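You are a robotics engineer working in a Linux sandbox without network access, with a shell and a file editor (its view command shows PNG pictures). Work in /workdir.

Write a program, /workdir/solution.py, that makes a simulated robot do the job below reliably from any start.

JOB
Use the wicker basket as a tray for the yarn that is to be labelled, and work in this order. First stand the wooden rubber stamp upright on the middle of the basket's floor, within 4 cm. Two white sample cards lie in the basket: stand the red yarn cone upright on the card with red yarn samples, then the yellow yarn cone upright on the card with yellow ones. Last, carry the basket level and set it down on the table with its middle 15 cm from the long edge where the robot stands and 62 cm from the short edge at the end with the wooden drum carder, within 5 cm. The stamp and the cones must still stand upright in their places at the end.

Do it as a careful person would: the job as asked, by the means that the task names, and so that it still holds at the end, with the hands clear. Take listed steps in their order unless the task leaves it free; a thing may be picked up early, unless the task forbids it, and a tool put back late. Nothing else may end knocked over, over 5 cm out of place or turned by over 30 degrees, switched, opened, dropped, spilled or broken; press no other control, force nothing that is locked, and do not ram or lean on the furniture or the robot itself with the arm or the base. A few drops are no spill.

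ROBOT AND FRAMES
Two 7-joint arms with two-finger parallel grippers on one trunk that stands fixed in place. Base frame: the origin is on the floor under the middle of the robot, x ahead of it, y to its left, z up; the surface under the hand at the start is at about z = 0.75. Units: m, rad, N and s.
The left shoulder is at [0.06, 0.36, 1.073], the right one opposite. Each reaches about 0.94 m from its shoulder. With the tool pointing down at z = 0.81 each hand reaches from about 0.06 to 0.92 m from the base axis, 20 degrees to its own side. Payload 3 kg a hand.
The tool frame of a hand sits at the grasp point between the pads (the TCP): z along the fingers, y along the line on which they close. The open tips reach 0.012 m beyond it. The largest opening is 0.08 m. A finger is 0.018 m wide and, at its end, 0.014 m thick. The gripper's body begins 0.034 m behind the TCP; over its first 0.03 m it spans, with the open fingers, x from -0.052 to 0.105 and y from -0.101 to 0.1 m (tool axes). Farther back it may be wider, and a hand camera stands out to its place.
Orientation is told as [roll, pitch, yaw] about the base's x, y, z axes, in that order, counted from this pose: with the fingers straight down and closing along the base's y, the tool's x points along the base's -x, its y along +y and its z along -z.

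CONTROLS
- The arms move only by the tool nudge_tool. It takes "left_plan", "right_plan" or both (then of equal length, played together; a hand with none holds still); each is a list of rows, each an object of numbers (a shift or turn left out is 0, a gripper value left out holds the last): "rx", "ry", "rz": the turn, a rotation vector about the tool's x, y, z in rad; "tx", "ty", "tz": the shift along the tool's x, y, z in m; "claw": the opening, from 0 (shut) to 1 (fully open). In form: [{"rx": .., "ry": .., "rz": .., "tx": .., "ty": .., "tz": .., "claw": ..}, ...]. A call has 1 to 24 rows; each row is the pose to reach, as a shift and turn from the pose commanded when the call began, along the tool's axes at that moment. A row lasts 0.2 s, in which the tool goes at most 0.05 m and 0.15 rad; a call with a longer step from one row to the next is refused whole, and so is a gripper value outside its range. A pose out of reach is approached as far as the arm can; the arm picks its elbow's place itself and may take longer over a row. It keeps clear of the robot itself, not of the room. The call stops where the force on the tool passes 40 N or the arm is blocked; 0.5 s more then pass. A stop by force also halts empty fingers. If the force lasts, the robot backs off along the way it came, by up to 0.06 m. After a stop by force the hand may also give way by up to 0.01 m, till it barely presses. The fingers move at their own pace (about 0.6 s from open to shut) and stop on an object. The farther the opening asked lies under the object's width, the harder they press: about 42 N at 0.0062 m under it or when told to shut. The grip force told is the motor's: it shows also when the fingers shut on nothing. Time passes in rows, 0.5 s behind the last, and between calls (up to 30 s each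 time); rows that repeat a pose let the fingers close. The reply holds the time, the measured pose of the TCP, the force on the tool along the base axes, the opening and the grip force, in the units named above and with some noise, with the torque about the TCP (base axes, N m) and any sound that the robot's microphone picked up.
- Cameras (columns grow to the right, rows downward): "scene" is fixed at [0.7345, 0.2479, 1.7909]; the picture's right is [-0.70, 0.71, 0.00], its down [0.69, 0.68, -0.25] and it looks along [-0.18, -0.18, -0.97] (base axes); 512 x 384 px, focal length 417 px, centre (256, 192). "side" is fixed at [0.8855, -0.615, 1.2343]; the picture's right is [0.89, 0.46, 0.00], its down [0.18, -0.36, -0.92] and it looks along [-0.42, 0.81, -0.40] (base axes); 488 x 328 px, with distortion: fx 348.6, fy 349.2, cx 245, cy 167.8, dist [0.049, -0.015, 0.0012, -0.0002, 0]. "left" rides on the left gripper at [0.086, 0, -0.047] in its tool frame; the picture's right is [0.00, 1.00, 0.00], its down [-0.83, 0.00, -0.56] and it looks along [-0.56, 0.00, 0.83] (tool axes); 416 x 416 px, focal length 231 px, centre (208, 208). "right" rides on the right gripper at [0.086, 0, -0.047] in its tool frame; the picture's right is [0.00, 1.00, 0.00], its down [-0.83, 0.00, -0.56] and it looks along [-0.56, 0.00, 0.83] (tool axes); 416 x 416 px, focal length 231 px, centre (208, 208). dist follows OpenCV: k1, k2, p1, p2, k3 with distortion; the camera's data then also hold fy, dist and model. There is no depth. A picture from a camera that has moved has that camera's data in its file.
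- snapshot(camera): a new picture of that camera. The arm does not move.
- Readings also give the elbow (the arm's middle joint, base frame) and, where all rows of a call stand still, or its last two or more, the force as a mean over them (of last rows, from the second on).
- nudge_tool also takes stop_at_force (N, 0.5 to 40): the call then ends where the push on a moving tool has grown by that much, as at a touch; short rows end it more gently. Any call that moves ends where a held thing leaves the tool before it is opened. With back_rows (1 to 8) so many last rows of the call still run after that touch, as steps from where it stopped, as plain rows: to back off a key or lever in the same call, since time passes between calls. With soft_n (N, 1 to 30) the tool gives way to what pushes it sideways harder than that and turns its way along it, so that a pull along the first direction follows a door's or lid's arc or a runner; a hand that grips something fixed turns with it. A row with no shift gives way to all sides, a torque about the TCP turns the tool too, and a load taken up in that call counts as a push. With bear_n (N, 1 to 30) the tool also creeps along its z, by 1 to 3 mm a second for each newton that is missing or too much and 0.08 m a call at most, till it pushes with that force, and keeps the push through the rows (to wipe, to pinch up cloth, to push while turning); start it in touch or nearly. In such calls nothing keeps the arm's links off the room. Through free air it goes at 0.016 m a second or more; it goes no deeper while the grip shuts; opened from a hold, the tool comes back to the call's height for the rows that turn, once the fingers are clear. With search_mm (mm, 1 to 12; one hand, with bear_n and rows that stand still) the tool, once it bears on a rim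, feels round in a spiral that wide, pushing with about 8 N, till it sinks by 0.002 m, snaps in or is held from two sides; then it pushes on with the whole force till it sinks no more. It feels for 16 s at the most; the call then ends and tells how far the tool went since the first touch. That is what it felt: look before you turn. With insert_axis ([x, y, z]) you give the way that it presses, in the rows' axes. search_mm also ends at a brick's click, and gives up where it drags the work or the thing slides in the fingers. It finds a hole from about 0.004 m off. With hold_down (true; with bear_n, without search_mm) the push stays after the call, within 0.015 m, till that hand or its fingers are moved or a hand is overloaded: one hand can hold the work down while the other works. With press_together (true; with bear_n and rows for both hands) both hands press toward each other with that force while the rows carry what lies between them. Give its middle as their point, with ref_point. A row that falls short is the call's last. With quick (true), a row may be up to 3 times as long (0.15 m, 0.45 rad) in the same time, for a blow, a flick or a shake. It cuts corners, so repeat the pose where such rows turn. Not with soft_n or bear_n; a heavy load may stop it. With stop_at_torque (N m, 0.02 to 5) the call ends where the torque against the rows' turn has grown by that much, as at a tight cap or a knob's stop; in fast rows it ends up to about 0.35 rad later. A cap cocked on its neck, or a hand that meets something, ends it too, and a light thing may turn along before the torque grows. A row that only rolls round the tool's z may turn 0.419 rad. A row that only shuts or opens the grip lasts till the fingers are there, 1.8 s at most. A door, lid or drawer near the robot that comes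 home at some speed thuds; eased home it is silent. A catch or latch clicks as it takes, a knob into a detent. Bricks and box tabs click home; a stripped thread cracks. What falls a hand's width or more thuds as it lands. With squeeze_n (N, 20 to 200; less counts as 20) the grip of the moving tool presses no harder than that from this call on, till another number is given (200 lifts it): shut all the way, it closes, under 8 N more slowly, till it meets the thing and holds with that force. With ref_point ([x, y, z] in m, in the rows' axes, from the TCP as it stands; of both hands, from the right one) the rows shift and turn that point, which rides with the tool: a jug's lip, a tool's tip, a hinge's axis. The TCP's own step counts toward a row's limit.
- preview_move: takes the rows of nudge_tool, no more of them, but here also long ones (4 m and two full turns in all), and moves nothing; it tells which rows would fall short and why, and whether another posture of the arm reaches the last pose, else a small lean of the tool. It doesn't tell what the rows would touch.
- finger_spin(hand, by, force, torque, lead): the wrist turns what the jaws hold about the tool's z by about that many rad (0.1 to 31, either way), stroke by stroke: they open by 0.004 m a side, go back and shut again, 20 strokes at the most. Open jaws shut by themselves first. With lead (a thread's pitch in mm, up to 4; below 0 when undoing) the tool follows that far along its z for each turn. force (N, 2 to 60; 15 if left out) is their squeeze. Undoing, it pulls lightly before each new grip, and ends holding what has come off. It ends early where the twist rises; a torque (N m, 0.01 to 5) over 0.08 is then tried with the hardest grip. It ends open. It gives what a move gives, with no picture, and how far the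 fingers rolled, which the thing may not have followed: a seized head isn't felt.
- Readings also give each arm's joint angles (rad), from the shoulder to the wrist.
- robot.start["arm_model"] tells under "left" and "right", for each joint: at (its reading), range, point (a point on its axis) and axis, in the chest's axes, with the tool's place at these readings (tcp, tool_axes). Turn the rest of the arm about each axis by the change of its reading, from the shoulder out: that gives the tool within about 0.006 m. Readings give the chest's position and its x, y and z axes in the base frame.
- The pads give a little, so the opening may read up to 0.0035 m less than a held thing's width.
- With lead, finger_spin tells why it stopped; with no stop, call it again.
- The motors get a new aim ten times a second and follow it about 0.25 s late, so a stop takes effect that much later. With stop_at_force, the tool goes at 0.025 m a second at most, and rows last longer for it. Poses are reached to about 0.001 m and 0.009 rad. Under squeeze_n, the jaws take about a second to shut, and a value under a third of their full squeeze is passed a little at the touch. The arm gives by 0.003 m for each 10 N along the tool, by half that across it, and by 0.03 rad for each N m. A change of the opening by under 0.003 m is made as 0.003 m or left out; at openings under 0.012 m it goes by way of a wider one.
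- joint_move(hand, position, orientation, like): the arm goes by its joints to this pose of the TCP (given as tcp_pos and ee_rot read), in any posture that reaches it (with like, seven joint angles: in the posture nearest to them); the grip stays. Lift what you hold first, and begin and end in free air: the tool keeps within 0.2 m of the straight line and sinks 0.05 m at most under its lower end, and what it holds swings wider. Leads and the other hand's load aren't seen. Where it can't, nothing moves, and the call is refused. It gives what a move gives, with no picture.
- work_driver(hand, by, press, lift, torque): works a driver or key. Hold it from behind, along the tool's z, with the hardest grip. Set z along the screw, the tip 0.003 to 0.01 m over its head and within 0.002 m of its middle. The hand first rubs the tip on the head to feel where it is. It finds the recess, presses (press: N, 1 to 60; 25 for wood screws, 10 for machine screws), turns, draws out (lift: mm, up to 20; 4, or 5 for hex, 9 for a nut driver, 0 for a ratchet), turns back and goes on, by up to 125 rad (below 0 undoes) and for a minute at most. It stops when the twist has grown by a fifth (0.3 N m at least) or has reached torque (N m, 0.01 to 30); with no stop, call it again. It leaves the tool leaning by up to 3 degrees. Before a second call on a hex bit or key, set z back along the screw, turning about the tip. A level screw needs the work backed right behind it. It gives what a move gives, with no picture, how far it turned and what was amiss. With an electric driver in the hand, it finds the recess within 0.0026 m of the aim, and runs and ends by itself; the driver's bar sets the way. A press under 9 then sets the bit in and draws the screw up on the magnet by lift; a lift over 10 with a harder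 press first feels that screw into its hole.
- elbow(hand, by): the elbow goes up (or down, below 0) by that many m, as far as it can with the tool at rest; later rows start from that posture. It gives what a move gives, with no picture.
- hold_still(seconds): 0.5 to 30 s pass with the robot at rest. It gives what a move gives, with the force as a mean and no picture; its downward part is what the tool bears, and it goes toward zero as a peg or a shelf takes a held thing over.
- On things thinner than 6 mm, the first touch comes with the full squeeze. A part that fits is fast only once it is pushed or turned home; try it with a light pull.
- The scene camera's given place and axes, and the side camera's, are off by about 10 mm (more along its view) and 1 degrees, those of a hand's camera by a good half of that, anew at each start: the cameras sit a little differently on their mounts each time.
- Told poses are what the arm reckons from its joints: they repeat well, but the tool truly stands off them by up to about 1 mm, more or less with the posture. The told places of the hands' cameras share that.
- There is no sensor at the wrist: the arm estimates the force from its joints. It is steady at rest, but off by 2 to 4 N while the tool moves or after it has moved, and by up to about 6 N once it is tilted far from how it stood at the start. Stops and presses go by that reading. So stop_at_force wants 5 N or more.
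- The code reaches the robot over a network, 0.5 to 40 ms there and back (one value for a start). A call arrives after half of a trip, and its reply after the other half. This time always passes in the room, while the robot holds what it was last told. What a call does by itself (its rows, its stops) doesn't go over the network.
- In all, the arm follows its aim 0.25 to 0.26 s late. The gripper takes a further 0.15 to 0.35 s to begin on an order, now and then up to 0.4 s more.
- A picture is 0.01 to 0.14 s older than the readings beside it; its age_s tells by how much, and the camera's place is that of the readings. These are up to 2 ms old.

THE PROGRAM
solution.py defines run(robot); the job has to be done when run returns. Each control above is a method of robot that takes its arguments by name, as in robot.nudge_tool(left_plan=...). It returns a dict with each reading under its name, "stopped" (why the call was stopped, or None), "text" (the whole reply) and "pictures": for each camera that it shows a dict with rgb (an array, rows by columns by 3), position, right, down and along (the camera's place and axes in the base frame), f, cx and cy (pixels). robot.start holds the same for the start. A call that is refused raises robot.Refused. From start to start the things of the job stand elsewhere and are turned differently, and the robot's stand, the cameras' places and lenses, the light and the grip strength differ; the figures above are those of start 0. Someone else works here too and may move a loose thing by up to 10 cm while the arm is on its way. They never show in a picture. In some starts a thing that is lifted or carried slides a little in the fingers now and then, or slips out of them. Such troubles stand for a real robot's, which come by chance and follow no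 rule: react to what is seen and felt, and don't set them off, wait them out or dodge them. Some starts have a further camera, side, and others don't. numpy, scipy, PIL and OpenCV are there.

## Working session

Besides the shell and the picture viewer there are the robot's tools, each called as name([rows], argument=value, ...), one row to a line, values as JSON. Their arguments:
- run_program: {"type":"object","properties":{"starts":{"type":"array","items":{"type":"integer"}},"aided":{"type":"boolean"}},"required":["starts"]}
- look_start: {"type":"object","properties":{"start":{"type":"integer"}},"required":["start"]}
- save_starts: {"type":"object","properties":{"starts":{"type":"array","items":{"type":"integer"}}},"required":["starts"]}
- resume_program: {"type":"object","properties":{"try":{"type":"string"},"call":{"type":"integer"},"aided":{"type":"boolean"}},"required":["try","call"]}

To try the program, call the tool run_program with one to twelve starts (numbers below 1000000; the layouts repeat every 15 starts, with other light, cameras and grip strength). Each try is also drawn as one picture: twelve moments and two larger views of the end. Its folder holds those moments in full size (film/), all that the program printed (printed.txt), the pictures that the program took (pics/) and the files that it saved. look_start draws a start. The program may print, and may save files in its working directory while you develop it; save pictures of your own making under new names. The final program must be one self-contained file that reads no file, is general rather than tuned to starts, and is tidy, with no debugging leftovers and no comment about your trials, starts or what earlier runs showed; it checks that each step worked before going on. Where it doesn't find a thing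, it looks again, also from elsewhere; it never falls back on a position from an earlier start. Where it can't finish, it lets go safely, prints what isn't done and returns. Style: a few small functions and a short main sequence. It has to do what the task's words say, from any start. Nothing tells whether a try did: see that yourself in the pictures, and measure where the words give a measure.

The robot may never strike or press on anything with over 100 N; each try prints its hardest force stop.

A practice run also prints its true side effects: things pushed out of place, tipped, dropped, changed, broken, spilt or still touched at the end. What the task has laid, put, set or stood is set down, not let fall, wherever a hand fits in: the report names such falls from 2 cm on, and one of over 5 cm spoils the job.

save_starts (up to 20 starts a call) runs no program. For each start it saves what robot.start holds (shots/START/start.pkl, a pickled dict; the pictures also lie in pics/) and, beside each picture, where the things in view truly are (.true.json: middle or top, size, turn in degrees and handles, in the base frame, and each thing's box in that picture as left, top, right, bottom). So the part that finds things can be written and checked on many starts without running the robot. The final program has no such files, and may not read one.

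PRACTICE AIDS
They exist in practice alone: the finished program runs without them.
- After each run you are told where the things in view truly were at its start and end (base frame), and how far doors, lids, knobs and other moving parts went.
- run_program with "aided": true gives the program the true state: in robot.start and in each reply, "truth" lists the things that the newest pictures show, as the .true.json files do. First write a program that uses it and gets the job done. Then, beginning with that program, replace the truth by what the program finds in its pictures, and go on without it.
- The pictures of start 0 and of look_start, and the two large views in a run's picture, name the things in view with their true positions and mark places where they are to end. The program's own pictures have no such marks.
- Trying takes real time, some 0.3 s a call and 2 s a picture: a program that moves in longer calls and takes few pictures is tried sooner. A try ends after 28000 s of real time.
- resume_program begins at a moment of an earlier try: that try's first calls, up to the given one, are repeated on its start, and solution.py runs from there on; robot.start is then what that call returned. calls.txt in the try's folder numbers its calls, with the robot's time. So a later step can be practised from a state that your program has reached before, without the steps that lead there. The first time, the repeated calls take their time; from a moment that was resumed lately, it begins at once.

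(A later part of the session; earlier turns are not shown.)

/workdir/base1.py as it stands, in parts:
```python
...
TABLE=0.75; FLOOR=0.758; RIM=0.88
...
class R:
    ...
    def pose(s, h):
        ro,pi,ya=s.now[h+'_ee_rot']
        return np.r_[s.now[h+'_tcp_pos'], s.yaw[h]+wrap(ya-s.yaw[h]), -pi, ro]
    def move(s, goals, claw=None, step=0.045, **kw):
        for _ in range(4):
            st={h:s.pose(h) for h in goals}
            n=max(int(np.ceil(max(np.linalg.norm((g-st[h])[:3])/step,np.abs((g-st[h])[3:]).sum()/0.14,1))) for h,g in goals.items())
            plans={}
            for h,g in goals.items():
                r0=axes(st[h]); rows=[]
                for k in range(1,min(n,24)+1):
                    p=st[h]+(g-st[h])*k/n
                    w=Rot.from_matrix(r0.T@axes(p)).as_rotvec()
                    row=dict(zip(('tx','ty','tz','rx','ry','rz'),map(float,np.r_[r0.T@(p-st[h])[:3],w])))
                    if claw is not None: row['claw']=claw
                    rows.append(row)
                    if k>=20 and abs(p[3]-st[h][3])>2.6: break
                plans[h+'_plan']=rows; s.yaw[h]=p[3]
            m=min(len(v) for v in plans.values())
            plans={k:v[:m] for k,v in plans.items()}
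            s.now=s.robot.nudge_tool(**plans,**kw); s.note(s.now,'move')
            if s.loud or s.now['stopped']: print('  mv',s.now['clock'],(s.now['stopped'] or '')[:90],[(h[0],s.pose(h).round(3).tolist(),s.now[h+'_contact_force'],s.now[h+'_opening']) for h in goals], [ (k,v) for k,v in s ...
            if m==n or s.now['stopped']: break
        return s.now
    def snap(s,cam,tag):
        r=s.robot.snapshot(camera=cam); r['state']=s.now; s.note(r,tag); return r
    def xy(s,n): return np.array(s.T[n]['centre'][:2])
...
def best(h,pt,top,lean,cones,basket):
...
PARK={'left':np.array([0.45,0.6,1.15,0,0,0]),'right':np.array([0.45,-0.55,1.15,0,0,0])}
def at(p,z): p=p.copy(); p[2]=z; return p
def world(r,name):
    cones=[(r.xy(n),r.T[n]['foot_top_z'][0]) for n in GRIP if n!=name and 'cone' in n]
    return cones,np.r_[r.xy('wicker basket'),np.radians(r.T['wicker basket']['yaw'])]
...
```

run_program(starts=[10,1,3], aided=true)

```text
start 10: the program ran to its end; ended at 78 s after 45 calls; force stops 0; side effects: stamp tipped; picture: runs/005_start10/film.png
truly, at the start (base frame, m): rubber stamp middle [0.724, -0.265, 0.789], turned 103.0 degrees; wicker basket middle [0.771, 0.302, 0.815], turned 95.0 degrees; red yarn cone middle [0.767, -0.046, 0.825], turned -49.0 degrees; red yarn sample card middle [0.763, 0.397, 0.759], turned 5.0 degrees; yellow yarn cone middle [0.635, -0.15, 0.825], turned 20.0 degrees; yellow yarn sample card middle [0.779, 0.207, 0.759], turned 5.0 degrees; pine table front strip top [0.72, 0.1, 0.75], turned -90.0 degrees; wide shed stick middle [0.895, -0.285, 0.754], turned -90.0 degrees
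truly, at the end (base frame, m): rubber stamp middle [0.96, -0.273, 0.765], turned -161.0 degrees; wicker basket middle [0.771, 0.302, 0.815], turned 95.0 degrees; red yarn cone middle [0.767, -0.047, 0.825], turned -54.0 degrees; red yarn sample card middle [0.763, 0.397, 0.759], turned 5.0 degrees; yellow yarn cone middle [0.634, -0.149, 0.825], turned 21.0 degrees; yellow yarn sample card middle [0.779, 0.207, 0.759], turned 5.0 degrees; pine table front strip top [0.72, 0.1, 0.75], turned -90.0 degrees; wide shed stick middle [0.895, -0.285, 0.754], turned -90.0 degrees
truly, parts that move: warp beam turns from 0 (shut) to -14 (open) degrees: -0 at the start, -0 to -0 on the way, -0 at the end
rubber shut 9.3 [1.0, 0.0, -21.0] 103.0 0 0.0281 22.6
rubber 0 10.4 [1.0, 0.0, -20.0] 102.0 0 0.0281 21.9
rubber 1 11.3 [0.0, 0.0, -21.0] 103.0 0 0.0281 22.0
rubber 2 12.6 [1.0, -1.0, -21.0] 103.0 0 0.0281 21.8
  mv 14.5 stopped in row 7 (right hand): the held thing left the tool; the commanded pose is now the [('r', [0.674, -0.465, 0.99, -0.037, 0.002, 0.003], [0.3, 0.7, -0.2], 0.0)] [('heard', 'thud')]
rubber 3 14.5 [161.0, 79.0, -184.0] 75.0 68 0.0 17.1
rubber end 16.8 [286.0, 192.0, -315.0] -161.0 92 0.0796 0.2
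red ya shut 24.7 [-0.0, -0.0, -49.0] -49.0 0 0.04 21.7
red ya 0 25.6 [0.0, 0.0, -49.0] -49.0 0 0.04 22.0
red ya 1 26.9 [0.0, 0.0, -49.0] -49.0 0 0.04 21.8
red ya 2 28.2 [-0.0, -0.0, -49.0] -49.0 0 0.04 22.3
red ya 3 30.1 [-0.0, 0.0, -48.0] -49.0 0 0.04 21.8
red ya 4 32.0 [-1.0, -1.0, -49.0] -49.0 0 0.04 21.8
red ya 5 34.7 [-0.0, 0.0, -49.0] -49.0 0 0.04 22.0
red ya 6 36.7 [-0.0, -0.0, -53.0] -52.0 0 0.0385 21.8
red ya 7 38.8 [-1.0, -0.0, -53.0] -52.0 0 0.0385 22.4
red ya 8 40.8 [-0.0, 0.0, -53.0] -52.0 0 0.0385 22.0
red ya 9 42.5 [-0.0, -1.0, -55.0] -54.0 0 0.0378 22.0
  mv 44.0 stopped in row 1 (right hand): the force on the tool changed by as much as was asked; the  [('r', [0.768, -0.046, 0.881, 0.419, -0.003, -0.002], [0.7, -0.3, -0.1], 0.0378)] []
red ya down 44.0 [-1.0, 0.0, -56.0] -54.0 0 0.0378 22.6
red ya end 48.3 [1.0, 0.0, -256.0] -54.0 0 0.0799 0.0
yellow shut 56.3 [-0.0, 1.0, -68.0] 20.0 0 0.0259 21.7
yellow 0 57.0 [-1.0, 0.0, -69.0] 20.0 0 0.0259 22.3
yellow 1 58.1 [-0.0, 0.0, -68.0] 20.0 0 0.0259 22.5
yellow 2 59.4 [-1.0, 0.0, -69.0] 20.0 0 0.0259 22.2
yellow 3 61.6 [0.0, -0.0, -68.0] 20.0 0 0.0259 22.1
yellow 4 63.5 [-1.0, 1.0, -68.0] 20.0 0 0.0259 22.4
yellow 5 65.4 [-0.0, -0.0, -73.0] 21.0 0 0.0248 21.9
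yellow 6 67.3 [-0.0, 1.0, -73.0] 21.0 0 0.0248 21.7
yellow 7 69.2 [-1.0, 0.0, -72.0] 21.0 0 0.0248 21.9
yellow 8 71.1 [-1.0, -1.0, -73.0] 21.0 0 0.0248 21.9
yellow 9 72.8 [0.0, -0.0, -73.0] 21.0 0 0.0248 21.8
  mv 74.4 stopped in row 1 (right hand): the force on the tool changed by as much as was asked; the  [('r', [0.635, -0.15, 0.898, 0.345, 0.004, 0.002], [1.1, -0.6, 1.9], 0.0248)] []
yellow down 74.4 [-0.0, -0.0, -73.0] 21.0 0 0.0248 22.2
yellow end 77.6 [-1.0, 1.0, -255.0] 21.0 0 0.0799 0.0

start 1: the program ran to its end; ended at 52 s after 35 calls; force stops 0; side effects: stamp tipped; spare cone was dropped, not set down; cone was dropped, not set down; picture: runs/005_start1/film.png
truly, at the start (base frame, m): rubber stamp middle [0.642, -0.22, 0.789], turned -152.0 degrees; wicker basket middle [0.64, 0.3, 0.815], turned -90.0 degrees; red yarn cone middle [0.726, -0.009, 0.825], turned -116.0 degrees; red yarn sample card middle [0.64, 0.205, 0.759], turned 180.0 degrees; yellow yarn cone middle [0.549, -0.102, 0.825], turned 70.0 degrees; yellow yarn sample card middle [0.64, 0.395, 0.759], turned 180.0 degrees; pine table front strip top [0.62, 0.15, 0.75], turned -90.0 degrees; wide shed stick middle [0.795, -0.235, 0.754], turned -90.0 degrees; sanding block middle [0.89, -0.17, 0.765], turned -86.0 degrees
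truly, at the end (base frame, m): rubber stamp middle [0.536, -0.331, 0.773], turned 138.0 degrees; wicker basket middle [0.64, 0.3, 0.815], turned -90.0 degrees; red yarn cone middle [0.774, 0.013, 0.825], turned -120.0 degrees; red yarn sample card middle [0.64, 0.205, 0.759], turned 180.0 degrees; yellow yarn cone middle [0.54, -0.087, 0.825], turned 67.0 degrees; yellow yarn sample card middle [0.64, 0.395, 0.759], turned 180.0 degrees; pine table front strip top [0.62, 0.15, 0.75], turned -90.0 degrees; wide shed stick middle [0.795, -0.235, 0.754], turned -90.0 degrees
truly, parts that move: warp beam turns from 0 (shut) to -14 (open) degrees: -0 at the start, -0 to -0 on the way, -0 at the end
rubber shut 9.2 [0.0, -1.0, -21.0] -152.0 1 0.0279 39.8
rubber 0 10.1 [-1.0, 0.0, -20.0] -153.0 1 0.0279 40.2
rubber 1 11.4 [-0.0, -0.0, -20.0] -153.0 1 0.0279 40.0
rubber 2 12.5 [-0.0, 0.0, -21.0] -152.0 1 0.0279 40.0
  mv 13.6 stopped in row 4 (right hand): the held thing left the tool; the commanded pose is now the [('r', [0.618, -0.316, 0.989, 0.061, -0.0, 0.009], [0.2, 1.5, -0.9], 0.0)] [('heard', 'thud')]
rubber 3 13.6 [-91.0, -18.0, -210.0] 108.0 115 0.0 27.2
rubber end 16.0 [-82.0, -15.0, -307.0] 138.0 110 0.0799 0.1
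red ya shut 23.5 [0.0, 0.0, -50.0] -116.0 0 0.0395 40.1
red ya 0 24.2 [-0.0, 1.0, -49.0] -116.0 0 0.0395 40.1
red ya 1 25.3 [-0.0, 0.0, -50.0] -116.0 0 0.0395 40.2
red ya 2 26.5 [-1.0, 0.0, -53.0] -118.0 0 0.0388 36.8
red ya 3 28.4 [-0.0, 1.0, -52.0] -118.0 0 0.0386 36.3
red ya 4 30.3 [-1.0, 0.0, -52.0] -118.0 0 0.0386 36.8
red ya 5 32.2 [-1.0, -0.0, -52.0] -118.0 0 0.0386 36.7
red ya 6 34.1 [-0.0, 0.0, -52.0] -118.0 0 0.0386 36.5
red ya 7 36.0 [-1.0, 1.0, -52.0] -118.0 0 0.0386 36.3
  mv 37.9 stopped in row 7 (right hand): the held thing left the tool; the commanded pose is now the [('r', [0.726, -0.011, 1.055, 0.834, 0.002, -0.002], [-0.3, -0.8, -1.6], 0.0126)] [('heard', 'thud, thud')]
red ya 8 37.9 [48.0, 24.0, -230.0] -120.0 0 0.0126 0.1
red ya end 40.1 [47.0, 24.0, -254.0] -120.0 0 0.0798 0.0
yellow shut 46.8 [-1.0, -1.0, -70.0] 72.0 1 0.0255 39.9
yellow 0 47.6 [-1.0, -1.0, -70.0] 72.0 1 0.0255 40.3
yellow 1 48.7 [-1.0, -1.0, -70.0] 72.0 1 0.0255 39.9
  mv 49.8 stopped in row 3 (right hand): the held thing left the tool; the commanded pose is now the [('r', [0.548, -0.102, 1.073, 0.487, 0.007, 0.002], [1.2, 0.5, -0.7], 0.0)] [('heard', 'thud')]
yellow 2 49.8 [-8.0, 15.0, -248.0] 67.0 0 0.0 28.6
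yellow end 52.0 [-9.0, 15.0, -255.0] 67.0 0 0.0798 0.1

start 3: the program ran to its end; ended at 91 s after 52 calls; force stops 0; side effects: none; picture: runs/005_start3/film.png
truly, at the start (base frame, m): rubber stamp middle [0.656, -0.179, 0.789], turned 153.0 degrees; wicker basket middle [0.61, 0.367, 0.815], turned 100.0 degrees; red yarn cone middle [0.673, 0.016, 0.825], turned -11.0 degrees; red yarn sample card middle [0.594, 0.461, 0.759], turned 10.0 degrees; yellow yarn cone middle [0.551, -0.076, 0.825], turned 71.0 degrees; yellow yarn sample card middle [0.626, 0.273, 0.759], turned 10.0 degrees; pine table front strip top [0.62, 0.15, 0.75], turned -90.0 degrees; wide shed stick middle [0.795, -0.235, 0.754], turned -90.0 degrees; sanding block middle [0.89, -0.17, 0.765], turned -86.0 degrees
truly, at the end (base frame, m): rubber stamp middle [0.655, -0.18, 0.789], turned 154.0 degrees; wicker basket middle [0.61, 0.367, 0.815], turned 100.0 degrees; red yarn cone middle [0.674, 0.016, 0.825], turned -11.0 degrees; red yarn sample card middle [0.594, 0.461, 0.759], turned 10.0 degrees; yellow yarn cone middle [0.552, -0.081, 0.825], turned 71.0 degrees; yellow yarn sample card middle [0.626, 0.273, 0.759], turned 10.0 degrees; pine table front strip top [0.62, 0.15, 0.75], turned -90.0 degrees; wide shed stick middle [0.795, -0.235, 0.754], turned -90.0 degrees
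truly, parts that move: warp beam turns from 0 (shut) to -14 (open) degrees: -0 at the start, -0 to -0 on the way, -0 at the end
rubber shut 8.0 [-0.0, -1.0, -20.0] 153.0 1 0.0278 31.8
rubber 0 8.9 [-1.0, -1.0, -21.0] 153.0 1 0.0278 31.9
rubber 1 10.1 [-0.0, -1.0, -20.0] 153.0 1 0.0278 32.2
rubber 2 11.2 [-1.0, -1.0, -20.0] 153.0 0 0.0278 32.0
rubber 3 13.1 [-0.0, -1.0, -20.0] 152.0 1 0.0278 32.2
rubber 4 15.1 [-1.0, -1.0, -20.0] 153.0 1 0.0275 31.8
rubber 5 17.0 [-1.0, -1.0, -20.0] 153.0 0 0.0275 31.9
rubber 6 18.9 [-1.0, -1.0, -19.0] 153.0 1 0.0275 32.5
rubber 7 20.8 [-1.0, -1.0, -20.0] 153.0 0 0.0273 31.9
rubber 8 23.0 [-0.0, -1.0, -20.0] 153.0 1 0.0273 32.0
rubber 9 24.7 [-1.0, -1.0, -19.0] 153.0 0 0.0273 31.9
rubber down 26.4 [-0.0, -2.0, -11.0] 154.0 0 0.0203 31.9
rubber end 29.9 [-1.0, 0.0, -291.0] 154.0 0 0.0797 0.1
red ya shut 36.6 [-0.0, -1.0, -49.0] -11.0 1 0.04 32.8
red ya 0 37.5 [1.0, -1.0, -49.0] -11.0 1 0.04 31.9
red ya 1 38.5 [1.0, -1.0, -49.0] -11.0 0 0.04 32.0
red ya 2 39.8 [1.0, -1.0, -48.0] -11.0 1 0.04 32.5
red ya 3 42.5 [0.0, 0.0, -49.0] -11.0 1 0.04 31.6
red ya 4 44.4 [1.0, -0.0, -48.0] -11.0 1 0.04 31.8
red ya 5 46.5 [0.0, -1.0, -49.0] -11.0 0 0.04 31.9
red ya 6 49.2 [1.0, 0.0, -49.0] -11.0 1 0.04 31.9
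red ya 7 51.2 [-0.0, -0.0, -49.0] -11.0 1 0.04 31.9
red ya 8 53.2 [1.0, 0.0, -49.0] -11.0 1 0.04 32.3
red ya 9 55.0 [0.0, -0.0, -49.0] -11.0 0 0.04 32.0
  mv 56.8 stopped in row 1 (right hand): the force on the tool changed by as much as was asked; the  [('r', [0.674, 0.016, 0.874, 0.201, -0.0, -0.007], [2.1, -1.6, -1.0], 0.04)] []
red ya down 56.8 [1.0, -1.0, -49.0] -11.0 0 0.04 32.0
red ya end 60.4 [1.0, -1.0, -254.0] -11.0 0 0.0799 0.0
yellow shut 67.1 [0.0, -2.0, -69.0] 71.0 1 0.0257 31.8
yellow 0 68.0 [1.0, -3.0, -69.0] 71.0 2 0.0257 31.8
yellow 1 69.1 [1.0, -2.0, -70.0] 70.0 2 0.0257 31.3
yellow 2 70.5 [1.0, -2.0, -70.0] 71.0 2 0.0257 32.3
yellow 3 72.4 [1.0, -2.0, -70.0] 71.0 2 0.0257 32.3
yellow 4 75.1 [1.0, -2.0, -69.0] 71.0 2 0.0257 31.7
yellow 5 77.8 [0.0, -2.0, -70.0] 71.0 2 0.0257 32.0
yellow 6 80.4 [1.0, -2.0, -69.0] 71.0 2 0.0257 32.4
yellow 7 82.4 [1.0, -2.0, -70.0] 71.0 2 0.0257 31.7
yellow 8 84.3 [1.0, -2.0, -70.0] 71.0 2 0.0257 32.3
yellow 9 86.0 [1.0, -2.0, -69.0] 71.0 1 0.0257 31.5
  mv 87.7 stopped in row 1 (right hand): the force on the tool changed by as much as was asked; the  [('r', [0.55, -0.076, 0.895, 0.525, 0.004, -0.005], [1.6, -1.8, -1.5], 0.0257)] []
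yellow down 87.7 [1.0, -3.0, -69.0] 71.0 2 0.0257 32.0
yellow end 91.4 [0.0, -5.0, -254.0] 71.0 0 0.0799 0.1
```

```bash
cd /workdir; cat base1.py > solution.py; cat >> solution.py <<'E'
def run(robot):
    r=R(robot); h='right'; out=open('out.txt','w')
    r.move({'left':PARK['left']})
    for name,g,sq in (('rubber stamp',0.048,200),('red yarn cone',0.122,200),('yellow yarn cone',0.122,200),('red yarn cone',0.122,20)):
        if r.T[name]['tilt']>20: continue
        cones,basket=world(r,name)
        c,p=best(h,np.r_[r.xy(name),TABLE+g],1.0,0,cones,basket)
        if p is None: c,p=best(h,np.r_[r.xy(name),TABLE+g],1.0,0.3,cones,basket)
        if p is None: continue
        r.move({h:at(p,1.05)},claw=1); r.move({h:at(p,p[2]+0.06)}); 
        if np.linalg.norm(r.xy(name)-p[:2])>0.005: print('MOVED',name,r.xy(name)-p[:2]); p[:2]=r.xy(name); r.move({h:at(p,1.0)}); r.move({h:at(p,p[2]+0.06)})
        r.move({h:p},stop_at_force=10); r.move({h:r.pose(h)},claw=0,squeeze_n=sq)
        last=[None]
        def tell(k):
            t=r.T[name]; d=((np.array(t['centre'])-r.pose(h)[:3])*1000).round(); v=np.r_[d,t['yaw'],t['tilt']]
            if last[0] is None or np.abs(v-last[0]).max()>1.5 or k=='end':
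                print(name[:6],k,r.now['clock'],d.tolist(),t['yaw'],t['tilt'],r.now[h+'_opening'],r.now[h+'_grasp_force'],file=out,flush=True); last[0]=v
        tell('shut'); r.snap(h,'shut')
        top=0.93+g; q=at(p,top); q2=q+[-0.05,-0.2,0,0,0,0]
        for k,w in enumerate([at(p,p[2]+0.03),at(p,p[2]+0.09),q,q2,q,q2,q,q2,q,at(p,p[2]+0.02)]):
            r.move({h:w},step=0.03); tell(k)
            if r.now['stopped']: break
        else:
            r.move({h:at(p,p[2]-0.01)},stop_at_force=6); tell('down')
        r.move({h:r.pose(h)},claw=1); r.move({h:at(r.pose(h),1.08)}); tell('end')
    pickle.dump(r.log,open('log.pkl','wb'))
E
sed -i "s/if s.loud or s.now\['stopped'\]: print/if s.loud: print/" solution.py base1.py
```

```text
(no output)
```

run_program(starts=[10,1,16,25], aided=true)

```text
start 10: the program ran to its end; ended at 122 s after 73 calls; force stops 0; side effects: none; picture: runs/006_start10/film.png
truly, at the start (base frame, m): rubber stamp middle [0.724, -0.265, 0.789], turned 103.0 degrees; wicker basket middle [0.771, 0.302, 0.815], turned 95.0 degrees; red yarn cone middle [0.767, -0.046, 0.825], turned -49.0 degrees; red yarn sample card middle [0.763, 0.397, 0.759], turned 5.0 degrees; yellow yarn cone middle [0.635, -0.15, 0.825], turned 20.0 degrees; yellow yarn sample card middle [0.779, 0.207, 0.759], turned 5.0 degrees; pine table front strip top [0.72, 0.1, 0.75], turned -90.0 degrees; wide shed stick middle [0.895, -0.285, 0.754], turned -90.0 degrees
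truly, at the end (base frame, m): rubber stamp middle [0.724, -0.265, 0.789], turned 97.0 degrees; wicker basket middle [0.771, 0.302, 0.815], turned 95.0 degrees; red yarn cone middle [0.765, -0.046, 0.825], turned -56.0 degrees; red yarn sample card middle [0.763, 0.397, 0.759], turned 5.0 degrees; yellow yarn cone middle [0.635, -0.15, 0.825], turned 20.0 degrees; yellow yarn sample card middle [0.779, 0.207, 0.759], turned 5.0 degrees; pine table front strip top [0.72, 0.1, 0.75], turned -90.0 degrees; sanding block middle [0.99, -0.22, 0.765], turned -86.0 degrees; wide shed stick middle [0.895, -0.285, 0.754], turned -90.0 degrees; warp beam middle [0.983, 0.162, 0.764], turned to -0.0 degrees (shut 0.0, open -14.0)
truly, parts that move: warp beam turns from 0 (shut) to -14 (open) degrees: -0 at the start, -0 to -0 on the way, -0 at the end

start 1: the program ran to its end; ended at 119 s after 73 calls; force stops 0; side effects: none; picture: runs/006_start1/film.png
truly, at the start (base frame, m): rubber stamp middle [0.642, -0.22, 0.789], turned -152.0 degrees; wicker basket middle [0.64, 0.3, 0.815], turned -90.0 degrees; red yarn cone middle [0.726, -0.009, 0.825], turned -116.0 degrees; red yarn sample card middle [0.64, 0.205, 0.759], turned 180.0 degrees; yellow yarn cone middle [0.549, -0.102, 0.825], turned 70.0 degrees; yellow yarn sample card middle [0.64, 0.395, 0.759], turned 180.0 degrees; pine table front strip top [0.62, 0.15, 0.75], turned -90.0 degrees; wide shed stick middle [0.795, -0.235, 0.754], turned -90.0 degrees; sanding block middle [0.89, -0.17, 0.765], turned -86.0 degrees
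truly, at the end (base frame, m): rubber stamp middle [0.641, -0.219, 0.789], turned -150.0 degrees; wicker basket middle [0.64, 0.3, 0.815], turned -90.0 degrees; red yarn cone middle [0.724, -0.008, 0.825], turned -122.0 degrees; red yarn sample card middle [0.64, 0.205, 0.759], turned 180.0 degrees; yellow yarn cone middle [0.549, -0.102, 0.825], turned 71.0 degrees; yellow yarn sample card middle [0.64, 0.395, 0.759], turned 180.0 degrees; pine table front strip top [0.62, 0.15, 0.75], turned -90.0 degrees; sanding block middle [0.89, -0.17, 0.765], turned -86.0 degrees; wide shed stick middle [0.795, -0.235, 0.754], turned -90.0 degrees; warp beam middle [0.883, 0.212, 0.764], turned to -0.0 degrees (shut 0.0, open -14.0); warp thread middle [1.025, 0.072, 0.773]; warp thread middle [1.027, 0.077, 0.773]; warp thread middle [1.028, 0.083, 0.773]; grooved heddle bar middle [0.983, 0.187, 0.781], turned 166.0 degrees; warp thread middle [1.029, 0.087, 0.773]; warp thread middle [1.03, 0.093, 0.773]
truly, parts that move: warp beam turns from 0 (shut) to -14 (open) degrees: -0 at the start, -0 to -0 on the way, -0 at the end

start 16: the program ran to its end; ended at 107 s after 67 calls; force stops 0; side effects: none; picture: runs/006_start16/film.png
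truly, at the start (base frame, m): rubber stamp middle [0.642, -0.22, 0.789], turned -152.0 degrees; wicker basket middle [0.64, 0.3, 0.815], turned -90.0 degrees; red yarn cone middle [0.726, -0.009, 0.825], turned -116.0 degrees; red yarn sample card middle [0.64, 0.205, 0.759], turned 180.0 degrees; yellow yarn cone middle [0.549, -0.102, 0.825], turned 70.0 degrees; yellow yarn sample card middle [0.64, 0.395, 0.759], turned 180.0 degrees; pine table front strip top [0.62, 0.15, 0.75], turned -90.0 degrees
truly, at the end (base frame, m): rubber stamp middle [0.643, -0.216, 0.789], turned -150.0 degrees; wicker basket middle [0.64, 0.3, 0.815], turned -90.0 degrees; red yarn cone middle [0.683, 0.004, 0.825], turned -129.0 degrees; red yarn sample card middle [0.64, 0.205, 0.759], turned 180.0 degrees; yellow yarn cone middle [0.55, -0.102, 0.825], turned 71.0 degrees; yellow yarn sample card middle [0.64, 0.395, 0.759], turned 180.0 degrees; pine table front strip top [0.62, 0.15, 0.75], turned -90.0 degrees; wide shed stick middle [0.795, -0.235, 0.754], turned -90.0 degrees; sanding block middle [0.89, -0.17, 0.765], turned -86.0 degrees
truly, parts that move: warp beam turns from 0 (shut) to -14 (open) degrees: -0 at the start, -0 to -0 on the way, -0 at the end

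start 25: the program ran to its end; ended at 88 s after 56 calls; force stops 0; side effects: spare cone tipped; spare cone on the floor; spare cone was dropped, not set down; picture: runs/006_start25/film.png
truly, at the start (base frame, m): rubber stamp middle [0.724, -0.265, 0.789], turned 103.0 degrees; wicker basket middle [0.771, 0.302, 0.815], turned 95.0 degrees; red yarn cone middle [0.767, -0.046, 0.825], turned -49.0 degrees; red yarn sample card middle [0.763, 0.397, 0.759], turned 5.0 degrees; yellow yarn cone middle [0.635, -0.15, 0.825], turned 20.0 degrees; yellow yarn sample card middle [0.779, 0.207, 0.759], turned 5.0 degrees; pine table front strip top [0.72, 0.1, 0.75], turned -90.0 degrees
truly, at the end (base frame, m): rubber stamp middle [0.723, -0.265, 0.789], turned 99.0 degrees; wicker basket middle [0.771, 0.302, 0.815], turned 95.0 degrees; red yarn cone middle [0.794, -0.025, 0.825], turned -37.0 degrees; red yarn sample card middle [0.763, 0.397, 0.759], turned 5.0 degrees; yellow yarn cone middle [0.369, -0.203, 0.028], turned 101.0 degrees; yellow yarn sample card middle [0.779, 0.207, 0.759], turned 5.0 degrees; pine table front strip top [0.72, 0.1, 0.75], turned -90.0 degrees; sanding block middle [0.99, -0.22, 0.765], turned -86.0 degrees; wide shed stick middle [0.895, -0.285, 0.754], turned -90.0 degrees; warp beam middle [0.983, 0.162, 0.764], turned to -0.0 degrees (shut 0.0, open -14.0)
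truly, parts that move: warp beam turns from 0 (shut) to -14 (open) degrees: -0 at the start, -0 to -0 on the way, -0 at the end
```

```bash
cd /workdir; tail -n 40 runs/006_*/out.txt
```

```text
==> runs/006_start1/out.txt <==
rubber shut 9.6 [-0.0, 1.0, -8.0] -152.0 1 0.0168 39.7
rubber 0 10.5 [-1.0, 0.0, -5.0] -150.0 0 0.0151 38.1
rubber end 31.6 [0.0, 1.0, -291.0] -150.0 0 0.0799 0.1
red ya shut 39.2 [-1.0, 0.0, -46.0] -116.0 0 0.0406 39.9
red ya 2 42.3 [-0.0, 1.0, -49.0] -118.0 0 0.04 38.7
red ya 5 48.5 [-1.0, 1.0, -54.0] -120.0 0 0.0381 38.6
red ya end 60.6 [-1.0, -0.0, -254.0] -120.0 0 0.0799 0.0
yellow shut 69.5 [-0.0, 0.0, -47.0] 71.0 1 0.0448 39.4
yellow 8 84.4 [0.0, 1.0, -51.0] 71.0 0 0.0435 35.1
yellow end 90.4 [0.0, 1.0, -255.0] 71.0 0 0.0795 0.2
red ya shut 98.6 [-0.0, 1.0, -47.0] -120.0 0 0.0407 17.7
red ya 4 105.6 [0.0, 0.0, -50.0] -123.0 0 0.0395 16.9
red ya end 119.2 [-1.0, 1.0, -255.0] -122.0 0 0.0795 0.0

==> runs/006_start10/out.txt <==
rubber shut 9.9 [0.0, -0.0, -8.0] 103.0 1 0.0173 21.7
rubber 2 13.1 [0.0, 0.0, -10.0] 98.0 1 0.0198 0.2
rubber 3 15.0 [1.0, 0.0, -5.0] 97.0 0 0.0148 22.0
rubber end 31.5 [1.0, 1.0, -291.0] 97.0 0 0.0799 0.1
red ya shut 40.9 [-0.0, -0.0, -45.0] -49.0 1 0.041 21.2
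red ya 3 46.1 [-0.0, -1.0, -49.0] -54.0 0 0.04 19.4
red ya 6 52.5 [-1.0, -1.0, -51.0] -55.0 0 0.0389 21.5
red ya end 63.2 [-1.0, -1.0, -255.0] -55.0 0 0.0799 0.0
yellow shut 71.0 [0.0, 0.0, -47.0] 20.0 0 0.045 21.6
yellow 4 78.7 [0.0, 0.0, -50.0] 20.0 0 0.0443 20.0
yellow end 92.9 [-1.0, 0.0, -255.0] 20.0 0 0.0799 0.0
red ya shut 100.3 [0.0, 0.0, -47.0] -55.0 0 0.04 21.2
red ya 8 115.0 [1.0, 0.0, -54.0] -56.0 0 0.0382 21.0
red ya end 121.5 [-1.0, 0.0, -255.0] -56.0 0 0.0799 0.1

==> runs/006_start16/out.txt <==
rubber shut 9.0 [1.0, -1.0, -5.0] -150.0 0 0.0145 41.0
rubber end 30.6 [1.0, 4.0, -291.0] -150.0 0 0.0795 0.0
red ya shut 38.0 [0.0, 0.0, -47.0] -116.0 1 0.0403 40.8
red ya 8 52.3 [-29.0, -19.0, -227.0] -137.0 0 0.0 29.0
red ya end 54.3 [-29.0, -19.0, -255.0] -137.0 0 0.08 0.1
yellow shut 61.6 [-0.0, -0.0, -47.0] 70.0 0 0.0445 40.7
yellow 2 64.9 [-0.0, -1.0, -52.0] 71.0 1 0.043 35.0
yellow 6 73.2 [-1.0, -1.0, -55.0] 71.0 1 0.0423 40.7
yellow end 84.5 [1.0, 1.0, -255.0] 71.0 0 0.08 0.1
red ya shut 92.5 [1.0, 0.0, -48.0] -137.0 0 0.0405 18.0
red ya 6 104.0 [-3.0, 73.0, -228.0] -129.0 0 0.036 0.0
red ya end 106.7 [-4.0, 71.0, -254.0] -129.0 0 0.08 0.1

==> runs/006_start25/out.txt <==
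rubber shut 10.5 [-0.0, -0.0, -9.0] 103.0 0 0.018 42.7
rubber 9 27.3 [-1.0, -1.0, -5.0] 99.0 0 0.0152 43.4
rubber end 32.6 [-1.0, 0.0, -291.0] 99.0 0 0.0796 0.0
red ya shut 39.9 [0.0, -1.0, -47.0] -49.0 0 0.04 42.8
red ya 1 41.9 [3.0, -5.0, -138.0] -50.0 0 0.0 24.4
red ya end 44.5 [3.0, -5.0, -255.0] -50.0 0 0.08 0.1
yellow shut 51.8 [-0.0, 1.0, -46.0] 20.0 0 0.0448 43.0
yellow 2 55.0 [0.0, -0.0, -51.0] 21.0 0 0.0436 37.2
yellow 6 62.7 [-1.0, 0.0, -56.0] 24.0 0 0.042 40.1
yellow 8 66.6 [-257.0, -31.0, -1011.0] 84.0 86 0.0 32.8
yellow end 68.8 [-260.0, -31.0, -1052.0] 101.0 98 0.08 0.0
red ya shut 77.7 [-0.0, -0.0, -48.0] -50.0 0 0.0404 21.7
red ya 4 85.6 [23.0, 26.0, -226.0] -37.0 0 0.0192 0.1
red ya end 87.7 [22.0, 26.0, -255.0] -37.0 0 0.08 0.1
```

```bash
cd /workdir; cat base1.py > solution.py; cat >> solution.py <<'E'
def run(robot):
    r=R(robot); h='right'; out=open('out.txt','w')
    r.move({'left':PARK['left']})
    name='yellow yarn cone'
    for g,sq in ((0.140,200),(0.121,200))*5:
        if r.T[name]['tilt']>20: break
        cones,basket=world(r,name)
        c,p=best(h,np.r_[r.xy(name),TABLE+g],1.0,0,cones,basket)
        if p is None: break
        r.move({h:at(p,0.95)},claw=1)
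        if np.linalg.norm(r.xy(name)-p[:2])>0.005: print('MOVED',name,r.xy(name)-p[:2],file=out); p[:2]=r.xy(name); r.move({h:at(p,0.95)})
        r.move({h:p},step=0.02); r.move({h:r.pose(h)},claw=0,squeeze_n=sq)
        off=lambda:round((r.T[name]['centre'][2]-r.pose(h)[2])*1000)
        t0=r.now['clock']; seq=[off()]
        e=r.T.get('pine table front strip',{'top':[0.67]})['top'][0]
        q=at(p,p[2]+0.06); q[:2]=e-0.02,-0.1; q2=q+[0,-0.25,0,0,0,0]
        for k,w in enumerate([at(p,q[2]),q2,q,q2,q,q2,q,q2]):
            r.move({h:w},step=0.03); seq.append(off())
            if r.now['stopped']: seq.append('LOST'); break
        else:
            r.move({h:at(q2,p[2]+0.015)}); r.move({h:at(q2,p[2]-0.01)},stop_at_force=6)
        print(g,round(r.now['clock']-t0,1),seq,r.now[h+'_grasp_force'],r.T[name]['tilt'],file=out,flush=True)
        r.move({h:r.pose(h)},claw=1); r.move({h:at(r.pose(h),0.95)})
E
```

```text
(no output)
```

run_program(starts=[1,17,26,34,42], aided=true)

```text
start 1: the program ran to its end; ended at 186 s after 117 calls; force stops 0; side effects: none; picture: runs/007_start1/film.png
truly, at the start (base frame, m): rubber stamp middle [0.642, -0.22, 0.789], turned -152.0 degrees; wicker basket middle [0.64, 0.3, 0.815], turned -90.0 degrees; red yarn cone middle [0.726, -0.009, 0.825], turned -116.0 degrees; red yarn sample card middle [0.64, 0.205, 0.759], turned 180.0 degrees; yellow yarn cone middle [0.549, -0.102, 0.825], turned 70.0 degrees; yellow yarn sample card middle [0.64, 0.395, 0.759], turned 180.0 degrees; pine table front strip top [0.62, 0.15, 0.75], turned -90.0 degrees; wide shed stick middle [0.795, -0.235, 0.754], turned -90.0 degrees; sanding block middle [0.89, -0.17, 0.765], turned -86.0 degrees
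truly, at the end (base frame, m): rubber stamp middle [0.641, -0.22, 0.789], turned -154.0 degrees; wicker basket middle [0.64, 0.3, 0.815], turned -90.0 degrees; red yarn cone middle [0.726, -0.009, 0.825], turned -116.0 degrees; red yarn sample card middle [0.64, 0.205, 0.759], turned 180.0 degrees; yellow yarn cone middle [0.599, -0.354, 0.825], turned 81.0 degrees; yellow yarn sample card middle [0.64, 0.395, 0.759], turned 180.0 degrees; pine table front strip top [0.62, 0.15, 0.75], turned -90.0 degrees; roll of raw wool middle [0.795, -0.45, 0.76], turned -98.0 degrees; wide shed stick middle [0.795, -0.235, 0.754], turned -90.0 degrees; roll of raw wool middle [0.852, -0.458, 0.76], turned -92.0 degrees; waxing sponge middle [0.89, -0.32, 0.764]; roll of raw wool middle [0.909, -0.45, 0.76], turned -86.0 degrees; sanding block middle [0.89, -0.17, 0.765], turned -86.0 degrees; roll of raw wool middle [0.966, -0.458, 0.76], turned -80.0 degrees
truly, parts that move: warp beam turns from 0 (shut) to -14 (open) degrees: -0 at the start, -0 to -0 on the way, -0 at the end

start 17: the program ran to its end; ended at 177 s after 111 calls; force stops 0; side effects: none; picture: runs/007_start17/film.png
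truly, at the start (base frame, m): rubber stamp middle [0.699, -0.354, 0.789], turned -105.0 degrees; wicker basket middle [0.718, 0.304, 0.815], turned -85.0 degrees; red yarn cone middle [0.739, -0.111, 0.825], turned 49.0 degrees; red yarn sample card middle [0.726, 0.209, 0.759], turned -175.0 degrees; yellow yarn cone middle [0.589, -0.231, 0.825], turned -62.0 degrees; yellow yarn sample card middle [0.71, 0.399, 0.759], turned -175.0 degrees; pine table front strip top [0.67, 0.05, 0.75], turned -90.0 degrees
truly, at the end (base frame, m): rubber stamp middle [0.707, -0.355, 0.789], turned -91.0 degrees; wicker basket middle [0.718, 0.304, 0.815], turned -85.0 degrees; red yarn cone middle [0.739, -0.111, 0.825], turned 49.0 degrees; red yarn sample card middle [0.726, 0.209, 0.759], turned -175.0 degrees; yellow yarn cone middle [0.649, -0.35, 0.825], turned -90.0 degrees; yellow yarn sample card middle [0.71, 0.399, 0.759], turned -175.0 degrees; pine table front strip top [0.67, 0.05, 0.75], turned -90.0 degrees; wide shed stick middle [0.845, -0.335, 0.754], turned -90.0 degrees; roll of raw wool middle [0.845, -0.55, 0.76], turned -98.0 degrees; waxing sponge middle [0.94, -0.42, 0.764]; sanding block middle [0.94, -0.27, 0.765], turned -86.0 degrees; roll of raw wool middle [0.902, -0.558, 0.76], turned -92.0 degrees; roll of raw wool middle [0.959, -0.55, 0.76], turned -86.0 degrees
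truly, parts that move: warp beam turns from 0 (shut) to -14 (open) degrees: -0 at the start, -0 to -0 on the way, -0 at the end

start 26: the program ran to its end; ended at 17 s after 10 calls; force stops 0; side effects: spare cone tipped; spare cone was dropped, not set down; picture: runs/007_start26/film.png
truly, at the start (base frame, m): rubber stamp middle [0.61, -0.332, 0.789], turned 87.0 degrees; wicker basket middle [0.679, 0.304, 0.815], turned 91.0 degrees; red yarn cone middle [0.735, -0.102, 0.825], turned -73.0 degrees; red yarn sample card middle [0.678, 0.399, 0.759], turned 1.0 degrees; yellow yarn cone middle [0.581, -0.19, 0.825], turned -155.0 degrees; yellow yarn sample card middle [0.681, 0.209, 0.759], turned 1.0 degrees; pine table front strip top [0.67, 0.05, 0.75], turned -90.0 degrees; wide shed stick middle [0.845, -0.335, 0.754], turned -90.0 degrees
truly, at the end (base frame, m): rubber stamp middle [0.598, -0.325, 0.789], turned 66.0 degrees; wicker basket middle [0.679, 0.304, 0.815], turned 91.0 degrees; red yarn cone middle [0.735, -0.102, 0.825], turned -73.0 degrees; red yarn sample card middle [0.678, 0.399, 0.759], turned 1.0 degrees; yellow yarn cone middle [0.761, -0.372, 0.779], turned -90.0 degrees; yellow yarn sample card middle [0.681, 0.209, 0.759], turned 1.0 degrees; pine table front strip top [0.67, 0.05, 0.75], turned -90.0 degrees; wide shed stick middle [0.846, -0.335, 0.754], turned -90.0 degrees; roll of raw wool middle [0.845, -0.55, 0.76], turned -98.0 degrees; waxing sponge middle [0.94, -0.42, 0.764]; sanding block middle [0.94, -0.27, 0.765], turned -86.0 degrees; roll of raw wool middle [0.902, -0.558, 0.76], turned -92.0 degrees; roll of raw wool middle [0.959, -0.55, 0.76], turned -86.0 degrees
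truly, parts that move: warp beam turns from 0 (shut) to -14 (open) degrees: -0 at the start, -0 to -0 on the way, -0 at the end

start 34: the program ran to its end; ended at 200 s after 119 calls; force stops 0; side effects: none; picture: runs/007_start34/film.png
truly, at the start (base frame, m): rubber stamp middle [0.769, -0.217, 0.789], turned -97.0 degrees; wicker basket middle [0.696, 0.285, 0.815], turned 87.0 degrees; red yarn cone middle [0.809, -0.061, 0.825], turned 110.0 degrees; red yarn sample card middle [0.702, 0.38, 0.759], turned -3.0 degrees; yellow yarn cone middle [0.677, -0.089, 0.825], turned 20.0 degrees; yellow yarn sample card middle [0.69, 0.19, 0.759], turned -3.0 degrees; pine table front strip top [0.72, 0.1, 0.75], turned -90.0 degrees
truly, at the end (base frame, m): rubber stamp middle [0.769, -0.217, 0.789], turned -97.0 degrees; wicker basket middle [0.696, 0.285, 0.815], turned 87.0 degrees; red yarn cone middle [0.809, -0.061, 0.825], turned 110.0 degrees; red yarn sample card middle [0.702, 0.38, 0.759], turned -3.0 degrees; yellow yarn cone middle [0.694, -0.358, 0.825], turned 9.0 degrees; yellow yarn sample card middle [0.69, 0.19, 0.759], turned -3.0 degrees; pine table front strip top [0.72, 0.1, 0.75], turned -90.0 degrees; wide shed stick middle [0.895, -0.285, 0.754], turned -90.0 degrees; roll of raw wool middle [0.895, -0.5, 0.76], turned -98.0 degrees; waxing sponge middle [0.99, -0.37, 0.764]; roll of raw wool middle [0.952, -0.508, 0.76], turned -92.0 degrees; sanding block middle [0.99, -0.22, 0.765], turned -86.0 degrees; roll of raw wool middle [1.009, -0.5, 0.76], turned -86.0 degrees; roll of raw wool middle [1.066, -0.508, 0.76], turned -80.0 degrees
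truly, parts that move: warp beam turns from 0 (shut) to -14 (open) degrees: -0 at the start, -0 to -0 on the way, -0 at the end

start 42: the program ran to its end; ended at 172 s after 110 calls; force stops 0; side effects: none; picture: runs/007_start42/film.png
truly, at the start (base frame, m): rubber stamp middle [0.727, -0.18, 0.789], turned -4.0 degrees; wicker basket middle [0.656, 0.383, 0.815], turned 96.0 degrees; red yarn cone middle [0.759, 0.062, 0.825], turned -74.0 degrees; red yarn sample card middle [0.646, 0.477, 0.759], turned 6.0 degrees; yellow yarn cone middle [0.645, -0.012, 0.825], turned 31.0 degrees; yellow yarn sample card middle [0.667, 0.288, 0.759], turned 6.0 degrees; pine table front strip top [0.67, 0.1, 0.75], turned -90.0 degrees
truly, at the end (base frame, m): rubber stamp middle [0.727, -0.18, 0.789], turned -4.0 degrees; wicker basket middle [0.656, 0.383, 0.815], turned 96.0 degrees; red yarn cone middle [0.759, 0.062, 0.825], turned -74.0 degrees; red yarn sample card middle [0.646, 0.477, 0.759], turned 6.0 degrees; yellow yarn cone middle [0.651, -0.35, 0.825], turned 44.0 degrees; yellow yarn sample card middle [0.667, 0.288, 0.759], turned 6.0 degrees; pine table front strip top [0.67, 0.1, 0.75], turned -90.0 degrees; wide shed stick middle [0.845, -0.285, 0.754], turned -90.0 degrees; roll of raw wool middle [0.845, -0.5, 0.76], turned -98.0 degrees; waxing sponge middle [0.94, -0.37, 0.764]; roll of raw wool middle [0.902, -0.508, 0.76], turned -92.0 degrees; sanding block middle [0.94, -0.22, 0.765], turned -86.0 degrees; roll of raw wool middle [0.959, -0.5, 0.76], turned -86.0 degrees; roll of raw wool middle [1.016, -0.508, 0.76], turned -80.0 degrees
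truly, parts that move: warp beam turns from 0 (shut) to -14 (open) degrees: -0 at the start, -0 to -0 on the way, -0 at the end
```

```bash
cd /workdir; tail -n 40 runs/007_*/out.txt
```

```text
==> runs/007_start1/out.txt <==
0.14 2.3 [-65, -66, -126, 'LOST'] 0.1 0
0.121 19.3 [-46, -46, -49, -49, -50, -49, -49, -50, -49] 36.1 0
0.14 18.4 [-65, -64, -64, -65, -64, -65, -64, -65, -65] 39.6 0
0.121 17.7 [-47, -47, -47, -52, -52, -52, -52, -52, -51] 34.3 1
0.14 1.2 [-65, -125, 'LOST'] 25.6 0
0.121 7.8 [-46, -46, -46, -45, -45, -106, 'LOST'] 0.2 0
0.14 13.7 [-65, -65, -65, -65, -65, -66, -65, -126, 'LOST'] 0.0 0
0.121 21.9 [-46, -46, -46, -46, -46, -46, -46, -46, -46] 38.7 0
0.14 10.7 [-65, -65, -64, -66, -65, -65, -125, 'LOST'] 25.9 0
0.121 8.8 [-46, -46, -46, -45, -109, -107, 'LOST'] 0.0 0

==> runs/007_start17/out.txt <==
0.14 9.5 [-64, -64, -65, -64, -65, -126, 'LOST'] 22.9 0
0.121 18.8 [-47, -47, -47, -46, -46, -47, -46, -52, -52] 28.9 1
0.14 3.9 [-65, -65, -65, -125, 'LOST'] 24.7 0
0.121 1.2 [-46, -107, 'LOST'] 0.1 0
0.14 4.3 [-65, -65, -65, -125, 'LOST'] 27.5 0
0.121 2.5 [-45, -45, -107, 'LOST'] 0.1 0
0.14 15.0 [-64, -64, -64, -63, -64, -64, -64, -64, -125, 'LOST'] 0.1 0
0.121 20.0 [-46, -47, -46, -46, -47, -46, -46, -47, -46] 35.2 0
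0.14 17.1 [-65, -64, -65, -64, -64, -64, -64, -65, -126, 'LOST'] 23.2 0
0.121 18.4 [-46, -45, -46, -46, -46, -53, -53, -53, -56] 32.4 0

==> runs/007_start26/out.txt <==
0.14 7.6 [-64, -64, -64, -64, -123, 'LOST'] 0.0 39

==> runs/007_start34/out.txt <==
0.14 1.1 [-65, -124, 'LOST'] 22.8 0
0.121 8.6 [-46, -46, -46, -51, -107, -106, 'LOST'] 0.1 0
0.14 19.9 [-65, -65, -65, -65, -65, -65, -65, -65, -65] 31.6 1
0.121 18.2 [-47, -46, -46, -46, -53, -54, -58, -59, -58] 29.5 0
0.14 17.0 [-64, -64, -64, -64, -65, -64, -64, -65, -125, 'LOST'] 24.4 0
0.121 19.4 [-46, -46, -45, -45, -45, -49, -49, -49, -49] 31.0 0
0.14 1.1 [-65, -126, 'LOST'] 0.1 0
0.121 19.0 [-46, -45, -46, -46, -46, -45, -46, -51, -51] 29.3 0
0.14 14.9 [-65, -65, -65, -66, -64, -66, -65, -126, 'LOST'] 0.1 0
0.121 12.5 [-47, -47, -47, -46, -47, -47, -106, 'LOST'] 0.0 0

==> runs/007_start42/out.txt <==
0.14 12.4 [-64, -64, -63, -64, -64, -63, -125, 'LOST'] 0.0 0
0.121 1.2 [-45, -107, 'LOST'] 0.1 0
0.14 16.2 [-65, -66, -65, -65, -66, -66, -65, -66, -125, 'LOST'] 0.0 0
0.121 17.9 [-46, -45, -46, -46, -46, -46, -46, -46, -46] 33.6 0
0.14 1.1 [-65, -125, 'LOST'] 0.1 0
0.121 17.7 [-47, -47, -47, -46, -52, -52, -52, -52, -52] 35.0 0
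0.14 1.0 [-65, -126, 'LOST'] 0.0 0
0.121 13.8 [-47, -47, -46, -47, -46, -46, -47, -104, -106, 'LOST'] 27.5 0
0.14 7.0 [-66, -65, -66, -66, -125, 'LOST'] 0.1 0
0.121 18.9 [-45, -45, -45, -46, -46, -51, -50, -50, -50] 27.9 0
```

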